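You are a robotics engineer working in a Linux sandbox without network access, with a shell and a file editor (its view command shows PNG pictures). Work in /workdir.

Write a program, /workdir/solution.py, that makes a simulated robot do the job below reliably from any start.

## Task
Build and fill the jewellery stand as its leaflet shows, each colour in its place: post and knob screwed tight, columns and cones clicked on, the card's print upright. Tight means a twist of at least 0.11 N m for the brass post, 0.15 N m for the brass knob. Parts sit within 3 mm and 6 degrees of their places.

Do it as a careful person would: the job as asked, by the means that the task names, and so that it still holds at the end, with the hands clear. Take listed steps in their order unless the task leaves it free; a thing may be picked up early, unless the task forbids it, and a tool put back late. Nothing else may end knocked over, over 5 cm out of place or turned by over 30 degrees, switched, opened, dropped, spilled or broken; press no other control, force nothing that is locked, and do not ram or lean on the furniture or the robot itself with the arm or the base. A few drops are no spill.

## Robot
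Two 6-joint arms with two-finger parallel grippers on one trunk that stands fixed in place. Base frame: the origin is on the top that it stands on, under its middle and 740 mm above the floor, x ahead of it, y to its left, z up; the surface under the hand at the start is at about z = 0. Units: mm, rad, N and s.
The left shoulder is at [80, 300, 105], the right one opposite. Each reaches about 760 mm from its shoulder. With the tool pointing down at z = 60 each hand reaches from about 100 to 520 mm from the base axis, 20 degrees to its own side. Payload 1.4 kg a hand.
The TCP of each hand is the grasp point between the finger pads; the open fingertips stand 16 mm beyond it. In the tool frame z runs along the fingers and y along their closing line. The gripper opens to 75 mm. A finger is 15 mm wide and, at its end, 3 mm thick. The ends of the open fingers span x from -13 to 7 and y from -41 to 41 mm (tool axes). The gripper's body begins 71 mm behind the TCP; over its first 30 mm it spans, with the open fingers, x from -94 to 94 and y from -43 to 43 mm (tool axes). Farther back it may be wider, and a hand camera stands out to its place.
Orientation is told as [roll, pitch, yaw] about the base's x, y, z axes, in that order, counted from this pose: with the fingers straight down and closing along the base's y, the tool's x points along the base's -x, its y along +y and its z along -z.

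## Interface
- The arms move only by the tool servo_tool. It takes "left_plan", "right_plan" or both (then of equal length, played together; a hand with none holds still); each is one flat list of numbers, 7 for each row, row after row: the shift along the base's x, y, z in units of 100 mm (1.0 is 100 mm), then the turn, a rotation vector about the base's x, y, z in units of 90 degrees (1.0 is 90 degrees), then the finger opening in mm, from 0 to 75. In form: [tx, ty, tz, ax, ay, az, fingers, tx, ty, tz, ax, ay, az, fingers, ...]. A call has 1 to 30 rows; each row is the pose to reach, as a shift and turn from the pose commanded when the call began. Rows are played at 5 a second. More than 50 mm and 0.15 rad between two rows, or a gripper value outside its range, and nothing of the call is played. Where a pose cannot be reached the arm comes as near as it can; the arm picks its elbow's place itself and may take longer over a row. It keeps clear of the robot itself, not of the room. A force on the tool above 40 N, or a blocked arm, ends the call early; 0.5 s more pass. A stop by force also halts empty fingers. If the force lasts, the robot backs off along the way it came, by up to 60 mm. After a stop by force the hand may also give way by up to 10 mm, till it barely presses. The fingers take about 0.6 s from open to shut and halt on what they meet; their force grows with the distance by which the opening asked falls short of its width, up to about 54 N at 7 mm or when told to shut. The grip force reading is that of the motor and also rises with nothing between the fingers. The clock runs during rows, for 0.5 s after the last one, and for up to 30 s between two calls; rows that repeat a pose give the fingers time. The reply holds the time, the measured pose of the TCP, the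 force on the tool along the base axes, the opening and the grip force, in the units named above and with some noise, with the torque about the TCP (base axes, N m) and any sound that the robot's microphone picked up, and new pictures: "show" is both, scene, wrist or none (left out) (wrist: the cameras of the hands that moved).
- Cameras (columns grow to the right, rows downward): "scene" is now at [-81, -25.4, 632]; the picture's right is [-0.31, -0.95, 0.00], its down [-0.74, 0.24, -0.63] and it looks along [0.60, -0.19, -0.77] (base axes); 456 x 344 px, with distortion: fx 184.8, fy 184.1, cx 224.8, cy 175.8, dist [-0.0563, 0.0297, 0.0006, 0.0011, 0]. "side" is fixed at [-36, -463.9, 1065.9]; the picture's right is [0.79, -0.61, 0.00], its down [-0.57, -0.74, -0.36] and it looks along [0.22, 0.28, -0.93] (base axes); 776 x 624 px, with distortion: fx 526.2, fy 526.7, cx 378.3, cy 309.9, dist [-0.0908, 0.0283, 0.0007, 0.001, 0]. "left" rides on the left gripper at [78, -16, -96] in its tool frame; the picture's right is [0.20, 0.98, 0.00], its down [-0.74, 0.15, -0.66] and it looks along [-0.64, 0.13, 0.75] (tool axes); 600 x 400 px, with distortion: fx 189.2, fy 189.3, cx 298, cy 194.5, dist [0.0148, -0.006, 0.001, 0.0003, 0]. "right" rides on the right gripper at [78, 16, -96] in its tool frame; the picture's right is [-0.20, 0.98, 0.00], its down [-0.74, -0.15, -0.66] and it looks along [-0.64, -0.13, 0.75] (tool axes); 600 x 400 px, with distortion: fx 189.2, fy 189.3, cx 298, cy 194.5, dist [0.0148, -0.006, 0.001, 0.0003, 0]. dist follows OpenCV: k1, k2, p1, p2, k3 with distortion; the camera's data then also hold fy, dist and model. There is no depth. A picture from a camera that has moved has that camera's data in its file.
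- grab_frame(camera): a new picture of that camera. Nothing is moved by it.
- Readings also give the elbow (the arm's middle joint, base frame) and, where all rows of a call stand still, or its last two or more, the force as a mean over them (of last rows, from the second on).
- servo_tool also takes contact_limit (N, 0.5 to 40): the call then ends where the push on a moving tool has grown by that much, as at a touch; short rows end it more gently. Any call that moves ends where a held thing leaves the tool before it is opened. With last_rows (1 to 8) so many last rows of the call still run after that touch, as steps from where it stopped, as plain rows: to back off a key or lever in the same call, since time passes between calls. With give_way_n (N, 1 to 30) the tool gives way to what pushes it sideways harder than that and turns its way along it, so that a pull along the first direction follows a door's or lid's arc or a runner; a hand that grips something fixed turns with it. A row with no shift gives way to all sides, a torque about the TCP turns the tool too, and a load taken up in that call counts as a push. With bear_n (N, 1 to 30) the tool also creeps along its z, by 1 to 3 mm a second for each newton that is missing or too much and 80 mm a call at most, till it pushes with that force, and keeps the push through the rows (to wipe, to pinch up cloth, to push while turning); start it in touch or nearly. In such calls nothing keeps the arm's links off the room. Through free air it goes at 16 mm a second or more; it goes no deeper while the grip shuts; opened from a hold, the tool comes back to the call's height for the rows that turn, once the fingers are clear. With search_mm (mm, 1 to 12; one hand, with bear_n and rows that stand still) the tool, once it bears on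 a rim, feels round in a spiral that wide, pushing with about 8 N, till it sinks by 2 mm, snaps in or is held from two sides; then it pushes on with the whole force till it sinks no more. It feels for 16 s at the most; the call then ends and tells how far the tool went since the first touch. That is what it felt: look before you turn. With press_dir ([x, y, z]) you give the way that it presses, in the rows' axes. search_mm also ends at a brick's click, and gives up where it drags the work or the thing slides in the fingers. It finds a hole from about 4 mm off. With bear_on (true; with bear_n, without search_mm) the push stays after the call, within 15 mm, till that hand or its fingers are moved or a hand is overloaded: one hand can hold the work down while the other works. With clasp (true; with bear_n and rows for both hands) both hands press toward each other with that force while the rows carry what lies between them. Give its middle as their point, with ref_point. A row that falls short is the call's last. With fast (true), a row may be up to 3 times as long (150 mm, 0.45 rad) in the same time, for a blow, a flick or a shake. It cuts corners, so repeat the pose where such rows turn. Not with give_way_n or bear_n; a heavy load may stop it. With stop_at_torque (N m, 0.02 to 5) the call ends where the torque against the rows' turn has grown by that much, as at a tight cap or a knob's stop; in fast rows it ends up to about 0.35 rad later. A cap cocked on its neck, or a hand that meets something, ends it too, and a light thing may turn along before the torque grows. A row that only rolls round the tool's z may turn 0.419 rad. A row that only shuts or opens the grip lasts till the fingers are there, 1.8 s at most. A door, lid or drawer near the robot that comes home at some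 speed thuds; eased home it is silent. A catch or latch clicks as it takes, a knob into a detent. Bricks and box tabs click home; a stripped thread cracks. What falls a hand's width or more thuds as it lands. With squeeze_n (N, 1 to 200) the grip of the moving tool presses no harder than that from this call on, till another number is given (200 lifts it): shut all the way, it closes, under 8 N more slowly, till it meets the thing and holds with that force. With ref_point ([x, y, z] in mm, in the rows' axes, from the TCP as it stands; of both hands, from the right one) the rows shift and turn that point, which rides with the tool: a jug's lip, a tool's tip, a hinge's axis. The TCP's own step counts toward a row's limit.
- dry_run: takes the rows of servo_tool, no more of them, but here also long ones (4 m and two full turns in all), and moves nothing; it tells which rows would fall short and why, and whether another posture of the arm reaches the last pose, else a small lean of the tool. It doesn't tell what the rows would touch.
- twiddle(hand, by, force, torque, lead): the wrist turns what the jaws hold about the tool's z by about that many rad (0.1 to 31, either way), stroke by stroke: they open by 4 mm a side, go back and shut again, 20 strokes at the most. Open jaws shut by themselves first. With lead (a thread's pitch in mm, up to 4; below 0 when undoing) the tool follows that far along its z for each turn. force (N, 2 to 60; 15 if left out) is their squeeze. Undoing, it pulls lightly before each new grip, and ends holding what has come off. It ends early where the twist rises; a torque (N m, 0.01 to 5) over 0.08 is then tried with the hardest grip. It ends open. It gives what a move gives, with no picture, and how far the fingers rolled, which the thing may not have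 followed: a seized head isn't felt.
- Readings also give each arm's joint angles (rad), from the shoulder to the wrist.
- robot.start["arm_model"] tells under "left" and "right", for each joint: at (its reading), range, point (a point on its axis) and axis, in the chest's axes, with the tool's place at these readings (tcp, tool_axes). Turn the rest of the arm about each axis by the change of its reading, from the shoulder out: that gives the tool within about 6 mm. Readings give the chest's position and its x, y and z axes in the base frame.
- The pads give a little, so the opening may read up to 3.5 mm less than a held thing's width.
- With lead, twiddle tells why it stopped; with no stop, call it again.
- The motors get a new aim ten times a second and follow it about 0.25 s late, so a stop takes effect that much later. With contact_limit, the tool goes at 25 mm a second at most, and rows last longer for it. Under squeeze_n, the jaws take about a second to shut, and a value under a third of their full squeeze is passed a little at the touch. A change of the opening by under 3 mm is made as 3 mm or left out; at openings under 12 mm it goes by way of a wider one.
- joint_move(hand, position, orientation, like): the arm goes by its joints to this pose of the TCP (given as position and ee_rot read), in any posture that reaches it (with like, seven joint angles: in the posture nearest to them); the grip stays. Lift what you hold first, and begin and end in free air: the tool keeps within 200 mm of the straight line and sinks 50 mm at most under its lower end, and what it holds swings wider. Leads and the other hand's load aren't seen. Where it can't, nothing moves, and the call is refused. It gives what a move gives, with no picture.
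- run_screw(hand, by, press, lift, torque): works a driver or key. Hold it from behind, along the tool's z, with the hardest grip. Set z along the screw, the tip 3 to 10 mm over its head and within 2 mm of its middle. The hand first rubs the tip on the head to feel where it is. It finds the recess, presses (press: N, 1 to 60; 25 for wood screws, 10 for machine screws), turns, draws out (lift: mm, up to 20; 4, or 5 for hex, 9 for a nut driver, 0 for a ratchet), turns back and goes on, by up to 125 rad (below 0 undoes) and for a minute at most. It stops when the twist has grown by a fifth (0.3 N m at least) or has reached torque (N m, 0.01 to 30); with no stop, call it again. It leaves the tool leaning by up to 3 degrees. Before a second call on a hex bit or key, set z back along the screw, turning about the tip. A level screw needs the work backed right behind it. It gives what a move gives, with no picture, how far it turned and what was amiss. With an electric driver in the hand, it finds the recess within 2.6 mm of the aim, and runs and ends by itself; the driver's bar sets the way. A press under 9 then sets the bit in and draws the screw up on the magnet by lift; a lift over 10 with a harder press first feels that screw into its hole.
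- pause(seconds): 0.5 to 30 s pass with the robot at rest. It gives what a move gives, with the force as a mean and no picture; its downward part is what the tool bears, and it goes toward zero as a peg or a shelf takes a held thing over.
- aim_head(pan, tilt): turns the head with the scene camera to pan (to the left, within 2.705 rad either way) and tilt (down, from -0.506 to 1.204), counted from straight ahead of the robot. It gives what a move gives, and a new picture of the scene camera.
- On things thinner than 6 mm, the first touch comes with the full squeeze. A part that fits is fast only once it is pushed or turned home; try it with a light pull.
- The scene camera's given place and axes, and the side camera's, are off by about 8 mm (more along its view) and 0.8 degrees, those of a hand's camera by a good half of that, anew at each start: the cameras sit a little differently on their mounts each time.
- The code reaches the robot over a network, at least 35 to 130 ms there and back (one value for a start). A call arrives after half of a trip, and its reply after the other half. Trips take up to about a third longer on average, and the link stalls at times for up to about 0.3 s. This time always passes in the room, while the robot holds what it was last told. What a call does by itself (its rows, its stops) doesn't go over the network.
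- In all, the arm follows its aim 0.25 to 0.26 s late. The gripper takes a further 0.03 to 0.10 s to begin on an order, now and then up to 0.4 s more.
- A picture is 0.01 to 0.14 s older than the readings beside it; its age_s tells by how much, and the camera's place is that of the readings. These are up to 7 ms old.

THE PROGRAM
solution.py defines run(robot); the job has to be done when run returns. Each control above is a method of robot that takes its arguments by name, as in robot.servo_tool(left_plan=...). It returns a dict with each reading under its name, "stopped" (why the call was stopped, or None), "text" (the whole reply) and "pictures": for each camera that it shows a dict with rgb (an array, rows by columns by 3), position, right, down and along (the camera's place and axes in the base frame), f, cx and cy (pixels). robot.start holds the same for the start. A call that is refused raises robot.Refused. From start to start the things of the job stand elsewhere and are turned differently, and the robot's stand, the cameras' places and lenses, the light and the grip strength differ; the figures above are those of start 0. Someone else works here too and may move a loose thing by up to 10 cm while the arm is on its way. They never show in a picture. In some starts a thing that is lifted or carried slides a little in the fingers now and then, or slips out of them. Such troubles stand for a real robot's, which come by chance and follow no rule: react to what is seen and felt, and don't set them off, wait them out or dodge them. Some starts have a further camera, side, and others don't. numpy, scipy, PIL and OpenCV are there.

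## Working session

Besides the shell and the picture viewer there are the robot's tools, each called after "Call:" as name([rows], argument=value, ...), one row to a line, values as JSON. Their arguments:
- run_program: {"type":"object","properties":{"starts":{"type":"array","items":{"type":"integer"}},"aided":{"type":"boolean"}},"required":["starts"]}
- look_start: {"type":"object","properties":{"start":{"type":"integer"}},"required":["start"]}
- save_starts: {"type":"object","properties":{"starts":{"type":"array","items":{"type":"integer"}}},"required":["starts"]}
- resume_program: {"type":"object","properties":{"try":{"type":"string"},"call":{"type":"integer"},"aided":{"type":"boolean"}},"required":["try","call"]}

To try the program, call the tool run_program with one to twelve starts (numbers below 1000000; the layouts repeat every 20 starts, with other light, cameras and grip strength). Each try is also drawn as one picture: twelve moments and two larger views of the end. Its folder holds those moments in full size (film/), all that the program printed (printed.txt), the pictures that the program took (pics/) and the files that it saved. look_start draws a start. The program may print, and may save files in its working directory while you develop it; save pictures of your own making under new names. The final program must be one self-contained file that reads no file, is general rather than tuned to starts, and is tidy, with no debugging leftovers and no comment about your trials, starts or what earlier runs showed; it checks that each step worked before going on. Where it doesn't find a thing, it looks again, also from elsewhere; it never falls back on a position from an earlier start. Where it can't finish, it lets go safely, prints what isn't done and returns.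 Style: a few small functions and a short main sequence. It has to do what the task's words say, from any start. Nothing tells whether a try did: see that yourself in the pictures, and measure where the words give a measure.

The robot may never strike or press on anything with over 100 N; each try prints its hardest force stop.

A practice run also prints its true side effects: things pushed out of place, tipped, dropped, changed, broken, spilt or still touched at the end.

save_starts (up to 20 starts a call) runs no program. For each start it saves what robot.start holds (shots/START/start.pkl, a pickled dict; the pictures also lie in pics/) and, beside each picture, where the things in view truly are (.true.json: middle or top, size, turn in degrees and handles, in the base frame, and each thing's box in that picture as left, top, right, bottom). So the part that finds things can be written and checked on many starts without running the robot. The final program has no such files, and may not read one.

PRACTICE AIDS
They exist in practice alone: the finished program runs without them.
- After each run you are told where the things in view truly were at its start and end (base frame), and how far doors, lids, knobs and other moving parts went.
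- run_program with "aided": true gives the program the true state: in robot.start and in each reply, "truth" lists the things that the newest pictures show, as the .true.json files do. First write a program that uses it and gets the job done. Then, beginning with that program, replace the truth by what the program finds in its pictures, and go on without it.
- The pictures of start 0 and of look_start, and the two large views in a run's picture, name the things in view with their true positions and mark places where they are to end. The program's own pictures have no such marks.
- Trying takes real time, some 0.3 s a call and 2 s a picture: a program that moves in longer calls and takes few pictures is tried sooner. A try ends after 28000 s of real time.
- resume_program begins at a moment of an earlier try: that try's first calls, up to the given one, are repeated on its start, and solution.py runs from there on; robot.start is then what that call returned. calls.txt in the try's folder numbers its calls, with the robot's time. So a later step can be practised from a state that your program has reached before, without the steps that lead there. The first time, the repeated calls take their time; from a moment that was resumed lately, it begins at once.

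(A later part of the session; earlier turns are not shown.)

```bash
cd /workdir && cat src/a_geom.py src/b_shapes.py src/c_vision.py
```

```text
"""Builds and fills the jewellery stand.

The arms' readings are a few degrees off, so each arm first calibrates itself
against the marble base. Every part is then found, gripped and set down by
fitting its known outline to the pictures of the hand camera.
Lengths are in mm, angles in rad. A pose is (position, rotation matrix).
"""
import functools
import itertools

import cv2
import numpy as np
from scipy.spatial.transform import Rotation

UP = np.array([0.0, 0.0, 1.0])
EYE = np.eye(3)


class Trouble(Exception):
    """A step did not work."""


# ---------------------------------------------------------------- geometry

def vec(*values):
    return np.array(values, float)


def unit(v):
    return v / (np.linalg.norm(v, axis=-1, keepdims=True) + 1e-12)


def rot(rotvec):
    return cv2.Rodrigues(np.asarray(rotvec, float))[0]


def rotvec(R):
    return Rotation.from_matrix(R).as_rotvec()


def about(axis, angle):
    """Rotation matrices about coordinate axis 0, 1 or 2, for an angle or an array of them."""
    c, s = np.cos(angle), np.sin(angle)
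    i, j = (axis + 1) % 3, (axis + 2) % 3
    R = np.zeros(np.shape(angle) + (3, 3))
    R[..., axis, axis] = 1
    R[..., i, i], R[..., j, j], R[..., j, i], R[..., i, j] = c, c, s, -s
    return R


def wrap(angle):
    return (angle + np.pi) % (2 * np.pi) - np.pi


def compose(a, b):
    return a[0] + a[1] @ b[0], a[1] @ b[1]


def inverse(a):
    return -a[1].T @ a[0], a[1].T


def apply(pose, points):
    return np.asarray(points, float) @ pose[1].T + pose[0]


def nudged(pose, change):
    """The pose shifted by change[:3] and turned about its own origin by change[3:]."""
    return pose[0] + change[:3], rot(change[3:]) @ pose[1]


def difference(a, b):
    return np.r_[a[0] - b[0], rotvec(a[1] @ b[1].T)]


def slopes(function, size, step=1e-5):
    """Jacobian of a function at the zero vector of this size."""
    at_zero = function(np.zeros(size))
    return np.array([(function(e * step) - at_zero) / step for e in np.eye(size)]).T


def hand_axes(yaw, lean):
    """Tool axes with the camera behind the fingers as seen along yaw, the fingertips leaning forward."""
    return about(2, yaw) @ about(1, np.pi - np.asarray(lean))


def heading(R):
    """Yaw and lean of tool axes."""
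    return np.arctan2(-R[0, 1], R[1, 1]), np.arctan2(-R[2, 0], -R[2, 2])


# ---------------------------------------------------------------- the kit

class Lathe:
    """A round part: its profile as (radius, height) from the foot up, and the radius of its bore."""

    def __init__(self, profile, bore=0.0):
        self.profile, self.bore, self.step = np.array(profile, float), bore, 1.5
        self.radius, self.height = self.profile.max(0)
        pieces = zip(self.profile, self.profile[1:])
        self.slices = np.vstack([np.linspace(a, b, 2 + int(abs(b[1] - a[1]) / 1.5)) for a, b in pieces])

    def covers(self, eye, points, grow=0.0, far=np.inf):
        """Which rays from the eye through the points meet the part (in its own frame) within far lengths."""
        ray = points - eye
        t = (self.slices[:, 1] - eye[2]) / (ray[:, 2:] + 1e-9)
        rho = np.hypot(eye[0] + ray[:, :1] * t, eye[1] + ray[:, 1:2] * t)
        meets = (rho <= self.slices[:, 0] + grow) & (t > 0) & (t < far)
        return meets.any(1) & ~(rho < self.bore - grow).all(1)

    def distance(self, points):
        rho, z = np.hypot(points[..., :1], points[..., 1:2]), points[..., 2:]
        radii, levels = self.profile.T
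        aside = np.maximum(rho - np.maximum(radii[1:], radii[:-1]), 0)
        return np.hypot(aside, np.maximum(np.maximum(levels[:-1] - z, z - levels[1:]), 0)).min(-1)

    def balls(self):
        """Small balls (x, y, z, radius) that stand for its surface."""
        a = np.linspace(0, 2 * np.pi, 4 + int(self.radius / 3), endpoint=False)
        rims = np.vstack([self.profile, self.slices[::8]])
        return np.vstack([np.c_[r * np.cos(a), r * np.sin(a), z + 0 * a, 0 * a] for r, z in rims])

    def outline(self, eye, step=1.5):
        """Points of the outline seen from the eye, and their outward normals."""
        facing, away = np.arctan2(eye[1], eye[0]), np.hypot(eye[0], eye[1])
        rims = list(self.profile) + [(self.bore, z) for z in (0, self.height) if self.bore]
        points, tangents = [], []
        for r, z in rims:
            a = facing + np.linspace(0, 2 * np.pi, max(10, int(2 * np.pi * r / step)), endpoint=False)
            points.append(np.c_[r * np.cos(a), r * np.sin(a), z + 0 * a])
            tangents.append(np.c_[-np.sin(a), np.cos(a), 0 * a])
        for (r0, z0), (r1, z1) in zip(self.profile, self.profile[1:]):
            slope = (r1 - r0) / max(z1 - z0, 1e-6)
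            reach, n = r0 + slope * (eye[2] - z0), int((z1 - z0) / step)
            if n and abs(reach) < away:
                z = z0 + (z1 - z0) * (np.arange(n) + 0.5) / n
                r = r0 + slope * (z - z0)
                for a in facing + np.arccos(reach / away) * vec(1, -1):
                    points.append(np.c_[r * np.cos(a), r * np.sin(a), z])
                    tangents.append(np.tile([slope * np.cos(a), slope * np.sin(a), 1], (n, 1)))
        points = np.vstack(points)
        normals = unit(np.cross(points - eye, np.vstack(tangents)))
        ahead, behind = (self.covers(eye, points + s * normals) for s in (0.25, -0.25))
        normals[ahead] *= -1
        return points[ahead != behind], normals[ahead != behind]


class Block:
    """A box standing on its foot, with chamfers along its top and bottom."""

    def __init__(self, length, width, low, high, chamfer=0.0):
        self.half, self.low, self.height, self.chamfer = vec(length, width) / 2, low, high, chamfer
        self.radius, self.step = np.linalg.norm(self.half), max(1.5, length / 100)

    def distance(self, points):
        inside = np.clip(points, np.r_[-self.half, self.low], np.r_[self.half, self.height])
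        return np.linalg.norm(points - inside, axis=-1)

    def balls(self):
        xs = np.linspace(-self.half[0], self.half[0], 7)
        return np.array(list(itertools.product(xs, [0], np.linspace(self.low, self.height, 4), [self.half[1]])))

    def covers(self, eye, points, grow=0.0, far=np.inf):
        ray = points - eye + 1e-9
        a = (np.r_[-self.half - grow, self.low] - eye) / ray
        b = (np.r_[self.half + grow, self.height + grow] - eye) / ray
        enter, leave = np.minimum(a, b).max(1), np.maximum(a, b).min(1)
        return (enter < leave) & (leave > 0) & (enter < far)

    def outline(self, eye, step=1.5):
        c, points, normals = self.chamfer, [], []
        for axis, sign in itertools.product((0, 1), (1, -1)):
            out, along, half = sign * EYE[axis], EYE[1 - axis], self.half[axis]
            corners = np.array([(half - c, self.low), (half, self.low + c),
                                (half, self.height - c), (half - c, self.height)])
            d, z = corners[np.argmax((corners[:, 0] - eye @ out) / (eye[2] - corners[:, 1]))]
            end = self.half[1 - axis] - 2 * c - 1
            line = d * out + z * UP + np.arange(-end, end, step)[:, None] * along
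            normal = unit(np.cross(line - eye, along))
            points.append(line)
            normals.append(normal * np.sign(normal @ out)[:, None])
        for corner in itertools.product((1, -1), (1, -1)):
            z = np.arange(self.low + c + 1, self.height - c - 1, step)
            line = np.c_[np.tile(self.half * corner, (len(z), 1)), z]
            normal = unit(np.cross(line - eye, UP))
            normal *= np.sign(normal[:, :2] @ (self.half * corner))[:, None]
            free = ~self.covers(eye, line + 0.25 * normal)
            points.append(line[free])
            normals.append(normal[free])
        return np.vstack(points), np.vstack(normals)


class Jaws:
    """The edges of the fingers that a hand camera sees, in the tool frame."""
    radius, height, step = 60, 0, 1.5
    # from, to, the stretch between them that is used, outward; y counts from the pad
    EDGES = [((7.81, 1.02, 16), (7.98, 6.48, -14.87), (0.15, 0.8, 10), (0, 1, 0)),
             ((7.98, 6.48, -14.87), (8.14, 21.88, -52.25), (0.15, 0.9, 20), (0, 1, 0)),
             ((-5.19, -1.15, 10.54), (-40.49, 1.05, -28.96), (0.2, 1, 20), (0, -1, 0)),
             ((4.8, 0.8, 16), (4.8, 1, 16), (0, 1, 3), (1, 0, 1))]

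    def __init__(self, opening):
        self.opening = opening

    def outline(self, eye, step=None):
        points, normals = [], []
        for (a, b, stretch, outward), mirror in itertools.product(self.EDGES, (vec(1, 1, 1), vec(1, -1, 1))):
            a, b = (mirror * (vec(0, self.opening / 2, 0) + end) for end in (a, b))
            points.append(a + np.linspace(*stretch)[:, None] * (b - a))
            normal = unit(np.cross(points[-1] - eye, b - a))
            normals.append(normal * np.sign(normal @ (mirror * outward))[:, None])
        return np.vstack(points), np.vstack(normals)


TOP = 18.0
SLAB = Block(299.6, 169.6, 2, TOP, 2)
SLOT = Block(67.5, 13.7, 0, 11.4)
BIG_PEG = Lathe([(5.7, 0), (5.7, 17.8), (4, 19.5)])
SMALL_PEG = Lathe([(3.75, 0), (3.75, 7.9)])
STUD = Lathe([(2.95, 0), (2.95, 10.1), (2.6, 10.4)])
POST = Lathe([(10.5, 0), (10.5, 20.7), (7.8, 20.7), (7.8, 84.6), (10.8, 84.6), (10.8, 89.7), (2.9, 89.7), (2.9, 103.7)])
DISH = Lathe([(34.5, 0), (36, 2), (36, 15.5), (35.2, 16.5)])
KNOB = Lathe([(7.6, 0), (7.6, 17.8), (12.1, 18), (12.7, 20), (12.7, 28.1), (11.7, 29.9)])
COLUMN = Lathe([(24.7, 0), (24.7, 69), (19, 81.5)])
CONE = Lathe([(13.7, 0), (13.7, 10.5), (6.7, 10.5), (6.7, 29), (2.7, 44)])
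BANGLE = Lathe([(32, 0), (34.3, 3), (35, 8), (34.3, 13), (32, 16)], 28)
RING = Lathe([(10.8, 0), (11.7, 2.5), (11.7, 7.5), (10.8, 10)], 8.5)
CARD = Block(60, 3, 0, 45)
BOARD = Block(92, 112, 0, 7.5)
LEAFLET = Block(418, 297, 0, 3)

# Places on the base, in its own frame: x to the right, y to the back.
POST_PLACE = vec(0, 40, TOP)
COLUMN_PLACES = [vec(-100, 35, TOP), vec(100, 35, TOP)]
CONE_PLACES = [vec(-110, -50, TOP), vec(-55, -50, TOP), vec(0, -50, TOP)]
CARD_PLACE = vec(95, -55, TOP)


class Thing:
    """A shape of some tint at a pose."""

    def __init__(self, name, shape, tint, position, axes=EYE):
        self.name, self.shape, self.tint = name, shape, tint
        self.pose = (np.array(position, float), axes)

    def at(self, pose):
        return Thing(self.name, self.shape, self.tint, *pose)

    def carried(self, frame):
        """This thing, given in a frame, as it stands where that frame is given."""
        return self.at(compose(frame, self.pose))

    def outline(self, eye, step=1.5):
        points, normals = self.shape.outline(apply(inverse(self.pose), eye), step)
        return apply(self.pose, points), normals @ self.pose[1].T

    def hides(self, eye, points, tint):
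        """Which outline points of this tint lie behind the thing, or before it without contrast."""
        back, far = inverse(self.pose), np.inf if tint == self.tint else 0.98
        return self.shape.covers(apply(back, eye), apply(back, points), 1.2, far)


    def may_hide(self, eye, other):
        """A quick test whether the two can overlap as seen from the eye."""
        rays = [apply(t.pose, UP * t.shape.height / 2) - eye for t in (self, other)]
        sizes = [np.hypot(t.shape.radius, t.shape.height / 2) + 3 for t in (self, other)]
        wide = sum(np.arcsin(min(1, size / np.linalg.norm(ray))) for size, ray in zip(sizes, rays))
        return np.arccos(min(1, unit(rays[0]) @ unit(rays[1]))) < wide

    def distance(self, points):
        return self.shape.distance(apply(inverse(self.pose), points))


def bare_base():
    """The pieces of the empty base, in its own frame."""
    pegs = [(BIG_PEG, p) for p in COLUMN_PLACES] + [(SMALL_PEG, p) for p in CONE_PLACES] + [(STUD, POST_PLACE)]
    return [Thing("slab", SLAB, "light", (0, 0, 0)), Thing("slot", SLOT, "brass", CARD_PLACE)] + [
        Thing("peg", shape, "brass", place) for shape, place in pegs]

# ---------------------------------------------------------------- pictures

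# tint: (hue, half width of its hues, least saturation)
HUES = {"brass": (38, 20, 0.5), "red": (0, 14, 0.5), "yellow": (45, 16, 0.5), "green": (130, 30, 0.3),
        "blue": (220, 24, 0.35), "purple": (282, 28, 0.3), "pink": (342, 18, 0.33),
        "teal": (172, 24, 0.3), "mint": (150, 60, 0.07)}

# One finger and the gripper's body as convex pieces, in the tool frame; y counts from the pad.
FINGER = [[(6, 0, 16), (6, 2.5, 16), (-8, 0, 14), (-8, 2.5, 14), (8, 0, -15), (8, 6.5, -15), (-30, 0, -15)],
          [(8, 0, -15), (8, 6.5, -15), (-30, 0, -15), (8, 0, -62), (8, 22, -52), (8, 23, -66),
           (-72, 0, -62), (-72, 23, -62)]]
EDGE_NOISE = 0.7
BODY = list(itertools.product((7, -80), (-62, 62), (-60, -85)))


def ramp(x, low, high):
    return np.clip((x - low) / (high - low), 0, 1)


def sample(image, pixels):
    flat = np.ascontiguousarray(pixels.reshape(-1, 2), np.float32)
    padded = np.resize(flat, (-(-len(flat) // 1024) + 1, 1024, 2)) if len(flat) else np.zeros((1, 1, 2), "f")
    values = cv2.remap(image, padded, None, cv2.INTER_LINEAR, borderMode=cv2.BORDER_REPLICATE)
    return values.reshape((-1,) + image.shape[2:])[:len(flat)].reshape(pixels.shape[:-1] + image.shape[2:])


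class View:
    """A picture, the pose of its camera, and which of its pixels the hand itself hides."""

    def __init__(self, picture, pose=None):
        given = np.array([picture["right"], picture["down"], picture["along"]]).T
        self.picture, self.pose = picture, pose or (np.array(picture["position"]), rot(rotvec(given)))
        self.rgb = picture["rgb"].astype(np.float32)
        self.free = np.zeros(self.rgb.shape[:2], np.float32)
        self.free[3:-3, 3:-3] = 1
        self.maps = {}

    def pixels(self, local):
        """Pixels of points given in the camera's frame."""
        p = self.picture
        k1, k2, p1, p2 = p["dist"][:4]
        depth = np.maximum(local[..., 2], 1e-3)
        x, y = local[..., 0] / depth, local[..., 1] / depth
        r2 = np.minimum(x * x + y * y, 4.5)
        k = 1 + k1 * r2 + k2 * r2 * r2
        u = p["f"] * (x * k + 2 * p1 * x * y + p2 * (r2 + 2 * x * x)) + p["cx"]
        v = p["fy"] * (y * k + p1 * (r2 + 2 * y * y) + 2 * p2 * x * y) + p["cy"]
        return np.where(local[..., 2:] > 10, np.clip(np.stack([u, v], -1), -3000, 3000), -3000)

    def project(self, points, pose=None):
        position, axes = pose or self.pose
        return self.pixels((points - position) @ axes)

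    def trace(self, points, normals):
        """Pixels of outline points, and the outline's outward directions there."""
        pixels = self.project(points)
        along = self.project(points + 0.1 * unit(np.cross(normals, points - self.pose[0]))) - pixels
        across = unit(along[:, ::-1] * [1, -1])
        outward = self.project(points + 0.1 * normals) - pixels
        return pixels, across * np.sign((across * outward).sum(1))[:, None]

    def hide_hand(self, mount, opening, margin):
        pieces = [np.array(BODY, float)]
        pieces += [(np.array(piece) + [0, opening / 2, 0]) * [1, s, 1] for piece in FINGER for s in (1, -1)]
        hidden = np.zeros(self.free.shape, np.uint8)
        for piece in pieces:
            cv2.fillConvexPoly(hidden, cv2.convexHull(np.round(self.project(piece, mount)).astype(np.int32)), 1)
        disc = cv2.getStructuringElement(cv2.MORPH_ELLIPSE, (2 * margin + 1,) * 2)
        self.free[cv2.dilate(hidden, disc) > 0] = 0

    def hsv(self):
        """Hue, saturation and value, with the colour cast of the grey surfaces taken out."""
        rgb = cv2.GaussianBlur(self.rgb, (0, 0), 0.6)
        high, low = rgb.max(2), rgb.min(2)
        grey = (high - low < 0.3 * high) & (high > 90) & (high < 235)
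        cast = np.median(rgb[grey], 0) if grey.sum() > 500 else np.ones(3, np.float32)
        return cv2.split(cv2.cvtColor(rgb * (cast.mean() / cast), cv2.COLOR_RGB2HSV))

    def likeness(self, tint):
        """A map that steps up by about 1 where a thing of this tint begins."""
        if tint not in self.maps:
            hue, saturation, value = self.hsv
            if tint in HUES:
                middle, width, least = HUES[tint]
                off = np.abs((hue - middle + 180) % 360 - 180)
                like = ramp(-off, -width - 8, -width) * ramp(saturation, 0.6 * least, 1.2 * least)
                like *= ramp(value, 12, 28)
            elif tint == "black":
                like = -2.0 * np.log(np.minimum(value, 125) + 8)
            else:
                like = {"light": 4.0, "dark": -3.0}[tint] * np.log(value + 15)
            self.maps[tint] = like.astype(np.float32)
        return self.maps[tint]

    def contrast(self, tint, pixels, outward, gap):
        """How well the picture shows an edge of this tint within gap pixels: from 0 to 1, 0 where hidden."""
        if (tint, gap) not in self.maps:
            self.maps[tint, gap] = cv2.GaussianBlur(self.likeness(tint), (0, 0), 0.4 * gap)
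        like = self.maps[tint, gap]
        inner, outer = pixels - gap * outward, pixels + gap * outward
        step = np.clip(sample(like, inner) - sample(like, outer), -0.3, 1)
        return step * sample(self.free, inner) * sample(self.free, outer)

    def edges(self, tint, pixels, outward, reach):
        """The nearest edges of this tint across an outline: their pixels, and weights from 0 to 1."""
        offsets = np.arange(-reach - 2, reach + 2.1, 0.5)
        line = pixels[:, None] + offsets[:, None] * outward[:, None]
        sideways = 0.8 * outward[:, None, ::-1] * [1, -1]
        rgb, like = (sum(sample(image, line + k * sideways) for k in (-1, 0, 1)) / 3
                     for image in (self.rgb, self.likeness(tint)))
        change = 0.6 * (rgb[:, 6:-2] - rgb[:, 2:-6]) + 0.4 * (rgb[:, 7:-1] - rgb[:, 1:-7])
        strength = change[..., 2] if tint == "brass" else np.linalg.norm(change, axis=2)
        step = np.minimum(np.maximum(like[:, :-8], like[:, 2:-6]) - like[:, 8:], 1)
        peak = np.zeros(strength.shape, bool)
        peak[:, 1:-1] = (strength[:, 1:-1] >= strength[:, :-2]) & (strength[:, 1:-1] > strength[:, 2:])
        offsets = offsets[4:-4]
        quality = peak * ramp(step, 0.15, 0.6) * ramp(strength, 3, 12)
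        score = quality * np.sqrt(np.abs(strength)) * np.exp(-0.8 * (offsets / reach) ** 2)
        rows, best = np.arange(len(pixels)), np.clip(score.argmax(1), 1, len(offsets) - 2)
        before, top, after = (strength[rows, best + k] for k in (-1, 0, 1))
        shift = offsets[best] + 0.25 * np.clip((after - before) / np.maximum(2 * top - before - after, 1e-6), -1, 1)
        found = pixels + shift[:, None] * outward
        return found, quality[rows, best] * (sample(self.free, found) > 0.9)


def open_outline(view, thing, others=(), step=1.5):
    """The part of a thing's outline that is in the picture and clear of the hand and of the others."""
    eye = view.pose[0]
    points, normals = thing.outline(eye, step)
    keep = sample(view.free, view.project(points)) > 0.9
    for other in others:
        if other is not thing and keep.any() and other.may_hide(eye, thing):
            keep[keep] = ~other.hides(eye, points[keep], thing.tint)
    return points[keep], normals[keep]


def spread(*sigmas):
    return np.diag(np.square(sigmas))


def seek(view, pieces, pose, doubt, gaps=(6, 4, 2.5, 1.5), trials=1200):
    """Random search, within the covariance doubt, for the change of pose that shows the pieces best."""
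    root, best, rng = np.linalg.cholesky(doubt), np.zeros(6), np.random.default_rng(0)
    for stage, gap in enumerate(gaps):
        now = nudged(pose, best)
        changes = rng.normal(size=(trials, 6)) @ root.T * 0.45 ** stage
        changes[0], score = 0, 0
        turns = about(2, changes[:, 5]) @ about(1, changes[:, 4]) @ about(0, changes[:, 3])
        for piece in pieces:
            points, normals = piece.carried(now).outline(view.pose[0], max(2, piece.shape.radius / 12))
            moved = (points - now[0]) @ turns.transpose(0, 2, 1) + now[0] + changes[:, None, :3]
            step = view.contrast(piece.tint, view.project(moved), view.trace(points, normals)[1], gap)
            score = score + step.sum(1) / np.sqrt(len(points) + 1)
        best = difference(nudged(now, changes[np.argmax(score)]), pose)
    return best


class Fit:
    """Lays the outlines of pieces, given in the frame pose, onto the edges of a picture.

    doubt is the covariance of pose. The result has the new pose, the information that the edges give
    on it, and for each piece how many of its points were open to view and how many of them match.
    """

    def __init__(self, view, pieces, pose, doubt, others=(), reaches=(5, 3, 2), start=None):
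        self.change = np.zeros(6) if start is None else start
        for reach in reaches:
            self.pose = nudged(pose, self.change)
            things, rows = [piece.carried(self.pose) for piece in pieces], []
            for thing in things:
                points, normals = open_outline(view, thing, things + list(others), thing.shape.step)
                pixels, outward = view.trace(points, normals)
                rows.append((points, outward) + view.edges(thing.tint, pixels, outward, reach))
            points, outward, found, weights = (np.concatenate(column) for column in zip(*rows))
            local = apply(inverse(self.pose), points)
            push = np.stack([((view.project(points + 0.01 * e) - view.project(points)) * outward).sum(1)
                             for e in EYE], 1) / 0.01
            J = np.c_[push, np.cross(points - self.pose[0], push)]
            for _ in range(4):
                miss = ((view.project(apply(self.pose, local)) - found) * outward).sum(1)
                w = weights / (1 + (4 * miss / reach) ** 2) / EDGE_NOISE ** 2
                self.information = J.T @ (J * w[:, None])
                self.doubt = np.linalg.inv(self.information + np.linalg.inv(doubt))
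                self.change = self.change - self.doubt @ (J.T @ (w * miss) + np.linalg.solve(doubt, self.change))
                self.pose = nudged(pose, self.change)
        counts = [len(row[0]) for row in rows]
        matches = np.split((np.abs(miss) < 0.9) & (weights > 0.3), np.cumsum(counts)[:-1])
        self.open, self.matched = np.array(counts), np.array([m.sum() for m in matches])
        self.share = self.matched.sum() / max(self.open.sum(), 1)


def scan(view, thing, low, high, yaws=(0,), count=4):
    """The likeliest poses of a thing that stands between two corners on the table."""
    fine = float(np.clip(thing.shape.radius / 9, 2.5, 8))
    offsets = np.array([(x, y, 0) for x in np.arange(-7.5, 8) * fine for y in np.arange(-7.5, 8) * fine])
    found, like, eye = [], view.likeness(thing.tint), view.pose[0]
    for x, y in itertools.product(*(np.arange(a + 8 * fine, b + 8 * fine, 16 * fine) for a, b in zip(low, high))):
        middle = vec(x, y, thing.pose[0][2])
        pixels = view.project(middle + offsets * 1.3 + UP * thing.shape.height / 2)
        free = sample(view.free, pixels) > 0.9
        if free.mean() < 0.2 or np.linalg.norm(middle - eye) > 2.5 * eye[2] + 100:
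            continue
        if thing.tint in HUES and sample(like, pixels[free]).max() < 0.3:
            continue
        for yaw in yaws:
            pose = (middle, about(2, yaw) @ thing.pose[1])
            points, normals = thing.at(pose).outline(eye, max(3, thing.shape.radius / 7))
            steps = view.contrast(thing.tint, view.project(points + offsets[:, None]), view.trace(points, normals)[1], 1.6)
            scores = steps.mean(1)
            found.append((scores.max(), (middle + offsets[scores.argmax()], pose[1])))
    best = []
    for score, pose in sorted(found, key=lambda f: -f[0]):
        if score > 0.12 and all(np.linalg.norm(pose[0] - other[0]) > thing.shape.radius / 2 for other in best):
            best.append(pose)
    return best[:count]
```

```bash
cd /workdir && cat src/d_arm.py src/e_plan.py src/f_cell.py src/g_hand.py
```

```text
# ---------------------------------------------------------------- the arms

JOINT_RANGE = np.array([(-2.5, 2.5), (-1.536, 2.06), (0.035, 3.054), (-1.536, 1.536), (-1.536, 1.536), (-2.06, 2.06)])
FRICTION = vec(5.7, 11.5, 12.5, 9.5, 10.5, 11) / 1000    # how far each joint stays behind its aim
UPPER_ARM, FOREARM, FOREARM_ANGLE = 264.0, np.hypot(60, 245), np.arctan2(60, 245)
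WRIST, TCP = 74.0, vec(44, 0, 166.2)
# An arm's errors: offset and play of each joint, sag of three joints, shift and turn of the tool.
ARM_DOUBT = np.r_[[0.025] * 6, 0.003, 0.002, 0.002, 0.003, 0.003, 0.006, 0.006, 0.006, 0.015, [1.5] * 3, [0.005] * 3]


def forward(q):
    """Pose of the TCP from the arm's foot, for one set of joint angles or an array of them."""
    q1, q2, q3, q4, q5, q6 = np.moveaxis(q, -1, 0)
    links = [(UPPER_ARM, q2), (FOREARM, q2 + q3 - FOREARM_ANGLE), (WRIST, q2 + q3 + q4)]
    out, up = 20 + sum(n * np.sin(a) for n, a in links), 105 + sum(n * np.cos(a) for n, a in links)
    R = about(2, q1) @ about(1, q2 + q3 + q4) @ about(0, q5) @ about(2, q6)
    return np.stack([out * np.cos(q1), out * np.sin(q1), up], -1) + R @ TCP, R


def backward(position, R):
    """Joint angles for a pose from the arm's foot, or for an array of poses; nan where it is too far."""
    x, y, z = np.moveaxis(position - R @ TCP, -1, 0)
    q1 = np.arctan2(y, x)
    M = about(2, -q1) @ R
    pitch = np.arctan2(M[..., 0, 2], M[..., 2, 2]) % (2 * np.pi)
    out, up = np.hypot(x, y) - 20 - WRIST * np.sin(pitch), z - 105 - WRIST * np.cos(pitch)
    cosine = (out ** 2 + up ** 2 - UPPER_ARM ** 2 - FOREARM ** 2) / (2 * UPPER_ARM * FOREARM)
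    bend = np.arccos(np.where(np.abs(cosine) < 1, cosine, np.nan))
    q2 = np.arctan2(out, up) - np.arctan2(FOREARM * np.sin(bend), UPPER_ARM + FOREARM * np.cos(bend))
    q3 = bend + FOREARM_ANGLE
    q5, q6 = -np.arcsin(np.clip(M[..., 1, 2], -1, 1)), np.arctan2(M[..., 1, 0], M[..., 1, 1])
    return np.stack([q1, q2, q3, pitch - q2 - q3, q5, q6], -1)


def leeway(q):
    """How far joint angles are from the nearest limit or a stretched elbow; below 0 where out of reach."""
    room = np.minimum(q - JOINT_RANGE[:, 0], JOINT_RANGE[:, 1] - q).min(-1)
    return np.nan_to_num(np.minimum(room, (q[..., 2] - FOREARM_ANGLE - 0.3) / 3), nan=-1)


def joint_errors(q, sense, errors):
    """What is to be added to the readings q; sense tells which way each joint last moved."""
    elbow, forearm, hand = (np.sin(q[..., 1:n].sum(-1)) for n in (2, 3, 4))
    zero = 0 * elbow
    sag = np.stack([zero, errors[12] * (elbow + forearm - 1), errors[13] * (forearm - 1), errors[14] * hand, zero, zero], -1)
    return errors[:6] + errors[6:12] * sense + sag


class Arm:
    """One arm: where it truly is, and moves that allow for its errors and its friction."""

    def __init__(self, robot, side):
        self.robot, self.side = robot, side
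        self.foot = vec(60, 300 if side == "left" else -300, 0)
        self.errors, self.opening, self.held = np.zeros(len(ARM_DOUBT)), 75, None
        self.aim = None
        self.note(robot.start)
        self.aim = self.q.copy()
        self.mount = compose(inverse(self.read_pose), View(robot.start["pictures"][side]).pose)

    def note(self, reply):
        roll, pitch, yaw = reply[self.side + "_ee_rot"]
        R = about(2, yaw) @ about(1, pitch) @ about(0, roll) @ about(1, np.pi)
        self.read_pose = (np.array(reply[self.side + "_position"], float), R)
        self.q = backward(self.read_pose[0] - self.foot, R)
        self.width, self.reply = reply[self.side + "_grip_width"], reply
        return reply

    @property
    def sense(self):
        return np.clip((self.aim - self.q) / 0.008, -1, 1)

    def pose_at(self, q, sense=0.0, errors=None):
        """The tool's true pose at these readings."""
        errors = self.errors if errors is None else errors
        position, R = forward(q + joint_errors(q, sense, errors))
        return self.foot + position + R @ errors[15:18], R @ rot(errors[18:])

    @property
    def pose(self):
        return self.pose_at(self.q, self.sense)

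    def joints_for(self, pose, sense=0.0):
        """The readings at which the tool truly has this pose, or these poses."""
        R = pose[1] @ rot(self.errors[18:]).T
        q = backward(pose[0] - self.foot - R @ self.errors[15:18], R)
        return q - joint_errors(q, sense, self.errors)

    def send(self, aims, pace=40.0, rest=1, **options):
        """Plays these aims of the joints as rows, at pace mm a row at most."""
        fine = np.vstack([self.aim] + [np.linspace(a, b, 25)[1:] for a, b in zip([self.aim] + aims, aims)])
        positions, axes = forward(fine)
        turns = np.linalg.norm(np.diff(axes, axis=0), axis=(1, 2)) / np.sqrt(2)
        length = np.cumsum(np.maximum(np.linalg.norm(np.diff(positions, axis=0), axis=1) / pace, turns / 0.125) + 1e-9)
        marks = np.linspace(0, length[-1], 2 + int(length[-1]))[1:]
        rows = list(np.array([np.interp(marks, np.r_[0, length], joint) for joint in fine.T]).T) + [aims[-1]] * rest
        while rows:
            now, rows = rows[:30], rows[30:]
            steps = [difference(forward(aim), forward(self.aim)) for aim in now]
            plan = [float(x) for s in steps for x in (*s[:3] / 100, *s[3:] / (np.pi / 2), self.opening)]
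            wanted = {k: v for k, v in options.items() if k != "show" or not rows}
            reply = self.note(self.robot.servo_tool(**{self.side + "_plan": plan}, **wanted))
            self.aim = now[-1]
            if reply["stopped"] or "out of reach" in reply["text"]:
                self.forget_aim()
                break
        return reply

    def forget_aim(self):
        """After the robot has changed the aim by itself, it lies within the friction of where the arm is."""
        self.aim = np.clip(self.aim, self.q - FRICTION, self.q + FRICTION)

    def follow(self, path, **options):
        """Goes through these readings, with each joint's aim ahead of it by its friction."""
        aims, at, aim = [], self.q, self.aim
        for q in path:
            way, moves = np.sign(q - at), np.abs(q - at) > 0.002
            aim = np.where(moves, q + way * FRICTION, aim)
            at = np.where(moves, q, at)
            aims.append(aim)
        return self.send(aims, **options)

    def line(self, pose, step=8.0):
        """Readings along the straight way to a pose."""
        change = difference(pose, self.pose)
        count = 1 + int(max(np.linalg.norm(change[:3]) / step, np.linalg.norm(change[3:]) / 0.08))
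        poses = [nudged(self.pose, change * k / count) for k in range(1, count + 1)]
        sense = np.sign(self.joints_for(pose) - self.q)
        path = self.joints_for(tuple(map(np.array, zip(*poses))), sense)
        if leeway(path).min() < -0.02:
            raise Trouble("a pose is out of reach")
        return path

    def slide(self, pose, **options):
        return self.follow(self.line(pose), **options)

    def balls(self, opening=None):
        """Balls (x, y, z, radius) that stand for the hand and what it holds, in the tool frame."""
        balls = [(x, y, -88, 20) for x in (-74, -44, -13) for y in (-40, 0, 40)]
        balls += [(-44, 0, z, 38) for z in (-125, -165, -205)] + [(30, 0, -108, 16), (78, self.mount[0][1], -103, 25)]
        for z, count in ((14, 2), (5, 3), (-6, 4), (-18, 4), (-33, 4), (-50, 4)):
            r = np.interp(-z, (-16, 15, 52), (2.5, 6.5, 22)) / 2
            y = (self.opening if opening is None else opening) / 2 + r
            balls += [(x, s * y, z, r) for x in np.linspace(7 - r, 0.9 * z - 20.6 + r, count) for s in (1, -1)]
        return np.array(balls, float)

    def view(self):
        """The hand camera's picture in the last reply."""
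        view = View(self.reply["pictures"][self.side], compose(self.pose, self.mount))
        view.hide_hand(self.mount, self.width, 5)
        view.arm, view.q, view.sense = self, self.q, self.sense
        return view

    def fit_mount(self, pictures):
        """Finds where the camera sits on the hand from how the open fingers show in its pictures."""
        jaws, doubt = [Thing("jaws", Jaws(self.width), "dark", (0, 0, 0))], spread(3, 3, 3, 0.005, 0.005, 0.005)
        views, tool = [View(picture, self.mount) for picture in pictures], (np.zeros(3), EYE)
        start = np.median([seek(view, jaws, tool, doubt, (3, 2, 1.5)) for view in views], 0)
        fits = [Fit(view, jaws, tool, doubt, reaches=(3, 2, 2), start=start) for view in views]
        change = np.average([f.change for f in fits], 0, [f.share ** 4 + 1e-9 for f in fits])
        self.mount = compose(inverse(nudged(tool, change)), self.mount)
        return fits


class Gauge:
    """A Kalman filter over the base's place and the errors of both arms, fed with pictures of the base."""

    def __init__(self, arms, base):
        self.arms, self.base = arms, base
        self.doubt = spread(15, 15, 0.03, *ARM_DOUBT, *ARM_DOUBT)

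    def changed(self, change):
        base = nudged(self.base, vec(change[0], change[1], 0, 0, 0, change[2]))
        return base, {arm: arm.errors + part for arm, part in zip(self.arms, np.split(change[3:], 2))}

    def measure(self, view, pieces, others=()):
        """Fits the base in a hand camera's view and learns from it. Returns the base's pose as the view shows it."""
        arm = view.arm
        camera = compose(arm.pose_at(view.q, view.sense), arm.mount)

        def apparent(change):
            base, errors = self.changed(change[6:])
            true = nudged(compose(arm.pose_at(view.q, view.sense, errors[arm]), arm.mount), change[:6])
            return difference(compose(compose(camera, inverse(true)), base), self.base)

        shake, H = np.split(slopes(apparent, 6 + len(self.doubt)), [6], axis=1)
        doubt = H @ self.doubt @ H.T + shake @ spread(0.7, 0.7, 0.7, 0.003, 0.003, 0.003) @ shake.T
        view.pose, fit = camera, None
        if np.trace(doubt[:3, :3]) < 5 ** 2:
            fit = Fit(view, pieces, self.base, doubt, others)
        if not self.convincing(fit, doubt):
            fit = Fit(view, pieces, self.base, doubt, others, start=seek(view, pieces, self.base, doubt))
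        self.last = fit
        if not self.convincing(fit, doubt):
            return None
        gain = self.doubt @ H.T @ np.linalg.inv(doubt)
        self.doubt = self.doubt - gain @ (doubt - fit.doubt) @ gain.T
        self.base, errors = self.changed(gain @ fit.change)
        for each in self.arms:
            each.errors = errors[each]
        view.pose = compose(arm.pose_at(view.q, view.sense), arm.mount)
        return compose(compose(view.pose, inverse(camera)), fit.pose)

    @staticmethod
    def convincing(fit, doubt):
        return bool(fit and fit.matched[0] >= 25 and fit.matched[1:].sum() >= 25 and fit.share > 0.45
                    and fit.change @ np.linalg.solve(doubt, fit.change) < 60)


# ---------------------------------------------------------------- ways through the air

def stacked(poses):
    return tuple(np.array(column) for column in zip(*poses))


def balls_of(thing):
    balls = thing.shape.balls()
    return np.c_[apply(thing.pose, balls[:, :3]), balls[:, 3]]


def clearance(poses, balls, things, floor=0.0):
    """For each pose, the least gap between the balls that it carries and the things or the table; 40 at most."""
    centres = poses[0][:, None] + balls[:, :3] @ poses[1].transpose(0, 2, 1)
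    radii = np.broadcast_to(balls[:, 3], centres.shape[:2])
    gaps = np.minimum(centres[..., 2] - radii - floor, 40)
    for thing in things:
        size = np.hypot(thing.shape.radius, thing.shape.height / 2) + 40 + radii
        near = ((centres - apply(thing.pose, UP * thing.shape.height / 2)) ** 2).sum(-1) < size ** 2
        if near.any():
            gaps[near] = np.minimum(gaps[near], thing.distance(centres[near]) - radii[near])
    return gaps.min(1)


def raised(arm, pose, height):
    """Readings for the pose lifted to a height; it leans out and draws in as much as that takes."""
    out = (pose[0] - arm.foot) * [1, 1, 0]
    position = np.r_[pose[0][:2], max(pose[0][2], height)]
    spare = np.linalg.norm(out) - 260
    options = sorted(itertools.product(np.arange(0, 0.85, 0.07), np.linspace(0, 1, 6)), key=lambda o: o[0] + o[1])
    poses = [(position - pull * spare * unit(out), rot(-tilt * np.cross(UP, unit(out))) @ pose[1])
             for tilt, pull in options]
    q = arm.joints_for(stacked(poses))
    return q[np.argmax(np.minimum(leeway(q), 0.04))]


def route(arm, goal, things):
    """Readings along the lowest of a few ways to the goal that keeps clear of the things, and its shortfall."""
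    balls = np.vstack([arm.balls(), balls_of(arm.held)]) if arm.held else arm.balls()
    end, best = arm.joints_for(goal), None
    if leeway(end) < -0.02:
        raise Trouble("a pose is out of reach")
    for height in (0, 100, 150, 200, 250, 300):
        corners = [arm.q] + [raised(arm, pose, height) for pose in (arm.pose, goal) if pose[0][2] < height] + [end]
        if np.isnan(corners).any():
            continue
        path = np.vstack([arm.q] + [np.linspace(a, b, 2 + int(np.abs(b - a) @ vec(25, 25, 25, 15, 15, 8)))[1:]
                                    for a, b in zip(corners, corners[1:])])
        poses = arm.pose_at(path)
        gaps = clearance(poses, balls, things)
        gone = np.r_[0, np.cumsum(np.linalg.norm(np.diff(poses[0], axis=0), axis=1))]
        wanted = np.minimum(np.minimum(gaps[0] + 0.15 * gone, gaps[-1] + 0.15 * (gone[-1] - gone)), 25)
        shortfall = (wanted - gaps).max()
        if best is None or shortfall < best[1] - 2:
            best = corners[1:], shortfall
        if shortfall < 2:
            break
    return best


def viewpoint(arm, target, things, turn=0.0, lean=0.2, height=280.0):
    """A free tool pose with the target in clear view of the camera, as near as can be to the one described."""
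    options = np.array(list(itertools.product(np.arange(-4, 5) * 0.3, np.arange(-3, 4) * 0.13, np.arange(-3, 4) * 25)))
    options = options[np.argsort(((options / [0.6, 0.2, 50]) ** 2).sum(1))] + [turn, lean, height]
    yaws, leans, heights = options[:, 0] + np.arctan2(*(target - arm.foot)[1::-1]), options[:, 1], options[:, 2]
    back = (heights - target[2]) * np.tan(np.minimum(leans, 0.9) + 0.33)
    R = hand_axes(yaws, leans)
    positions = np.c_[target[0] - back * np.cos(yaws), target[1] - back * np.sin(yaws), heights] - R @ arm.mount[0]
    usable = leeway(arm.joints_for((positions, R))) > 0.04
    for pose in zip(positions[usable], R[usable]):
        if clearance(stacked([pose]), arm.balls(), things)[0] > 25:
            return pose
    raise Trouble("no place to look from")


# ---------------------------------------------------------------- the workplace

TABLE = (vec(40, -780), vec(680, 380))


def robot_parts():
    parts = [Thing("mast", Lathe([(45, 0), (45, 50), (25, 50), (25, 600)]), None, (0, 0, 0))]
    for y in (300, -300):
        parts += [Thing("plate", Block(72, 200, 0, 20), None, (60, y, 0)),
                  Thing("shoulder", Lathe([(48, 0), (48, 150)]), None, (60, y, 0))]
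    return parts


class Cell:
    """What is known of the table: the base with what is built on it, the loose parts and the fixtures."""

    def __init__(self, robot):
        self.robot, self.left, self.right = robot, Arm(robot, "left"), Arm(robot, "right")
        self.built, self.loose, self.fixtures = bare_base(), [], robot_parts()
        scene = View(robot.start["pictures"]["scene"])
        self.gauge = Gauge([self.right, self.left], self.find_base(scene))
        self.find_leaflet(scene)

    def find_base(self, view):
        poses = scan(view, self.built[0], *TABLE, np.radians(np.arange(-138, -41, 6)))
        fits = [Fit(view, self.built, pose, spread(10, 10, 1e-3, 1e-5, 1e-5, 0.08)) for pose in poses]
        return max(fits, key=lambda fit: fit.matched.sum()).pose

    def find_leaflet(self, view):
        leaflet = Thing("leaflet", LEAFLET, "light", (0, 0, 137), about(2, -np.pi / 2) @ about(0, np.pi / 3))
        poses = scan(view, leaflet, vec(450, -500), vec(800, 100), np.radians([-9, -6, -3, 0, 3, 6, 9]), 2)
        flat = [leaflet.at((np.zeros(3), EYE))]
        fits = [Fit(view, flat, pose, spread(10, 10, 3, 0.01, 0.02, 0.05)) for pose in poses]
        self.fixtures += [leaflet.at(fit.pose) for fit in fits if fit.share > 0.6][:1]

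    def things(self, without=None):
        stand = [piece.carried(self.gauge.base) for piece in self.built]
        return [thing for thing in stand + self.loose + self.fixtures if thing is not without]

    def travel(self, arm, goal, **options):
        corners, shortfall = route(arm, goal, self.things())
        if shortfall > 2: print("SHORTFALL", shortfall)
        return arm.follow(corners, **options)

    def can_stand(self, arm, pose, margin=25):
        return leeway(arm.joints_for(pose)) > 0.03 and clearance(stacked([pose]), arm.balls(), self.things())[0] > margin

    def calibrate(self, arm, target, angles):
        """Looks at the base from several sides and learns the arm's errors from that."""
        shots = []
        for angle in angles:
            self.travel(arm, viewpoint(arm, target, self.things(), *angle), show="wrist")
            shots.append((arm.reply, arm.aim))
        arm.fit_mount([reply["pictures"][arm.side] for reply, _ in shots])
        views = []
        for reply, arm.aim in shots:
            arm.note(reply)
            views.append(arm.view())
            p = self.gauge.measure(views[-1], self.built)
            f = self.gauge.last
        return views


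# ---------------------------------------------------------------- gripping

class Grip:
    """How a kind of part is held.

    The pads meet it at this height and the fingertips go depth below that; aside is how far from
    its axis. It is width thick there, and the fingers come to it with this opening.
    """

    def __init__(self, height, depth, width, opening, leans, aside=0.0):
        self.height, self.depth, self.width, self.opening = height, depth, width, opening
        self.leans, self.aside = leans, aside

    def tool(self, foot, yaw, lean):
        """The tool's pose on a part that stands at foot."""
        R = hand_axes(yaw, lean)
        pad = vec(0, self.aside, 16 - (self.depth - 6 * abs(np.sin(lean))) / np.cos(lean))
        return foot + UP * self.height - R @ pad, R


GRIPS = {POST: Grip(87, 14, 21.6, 50, (0, 0.1, 0.2)),
         DISH: Grip(10, 5.5, 3, 22, (0, 0.1, 0.2), 34.6),
         KNOB: Grip(24, 12, 25.4, 45, (0, 0.1, 0.2)),
         COLUMN: Grip(50, 16, 49.4, 75, (0.1, 0.2, 0.3, 0.4)),
         BANGLE: Grip(8, 6.5, 70, 75, (0, 0.1, 0.2, 0.3)),
         CONE: Grip(22, 8.5, 13.4, 40, (0, 0.1, 0.2, 0.3)),
         RING: Grip(5, 3.8, 23.4, 42, (0, 0.1, 0.2)),
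         CARD: Grip(36, 10, 3, 24, (0, 0.1, 0.2))}


def lifted(pose, height):
    return pose[0] + UP * height, pose[1]


def yaw_of(R):
    return np.arctan2(R[1, 0], R[0, 0])


def best_stance(arm, poses, rise, opening, things):
    """Of these tool poses, the one best reached from rise above it; with its cost."""
    costs, poses = 0, stacked(poses)
    paths = [arm.joints_for(lifted(poses, height)) for height in (0, rise)]
    room = np.minimum(*map(leeway, paths))
    gaps = np.min([clearance(lifted(poses, height), arm.balls(opening), things, -100)
                   for height in np.linspace(0, rise, 4)], 0)
    costs = (0.5 * np.nan_to_num(paths[0][:, 5]) ** 2 + 0.02 * np.maximum(18 - gaps, 0) ** 2 + 100 * (gaps < 1)
             + 20 * np.maximum(0.12 - room, 0) + 1000 * (room < 0.02))
    best = np.argmin(costs)
    return (poses[0][best], poses[1][best]), costs[best]
```

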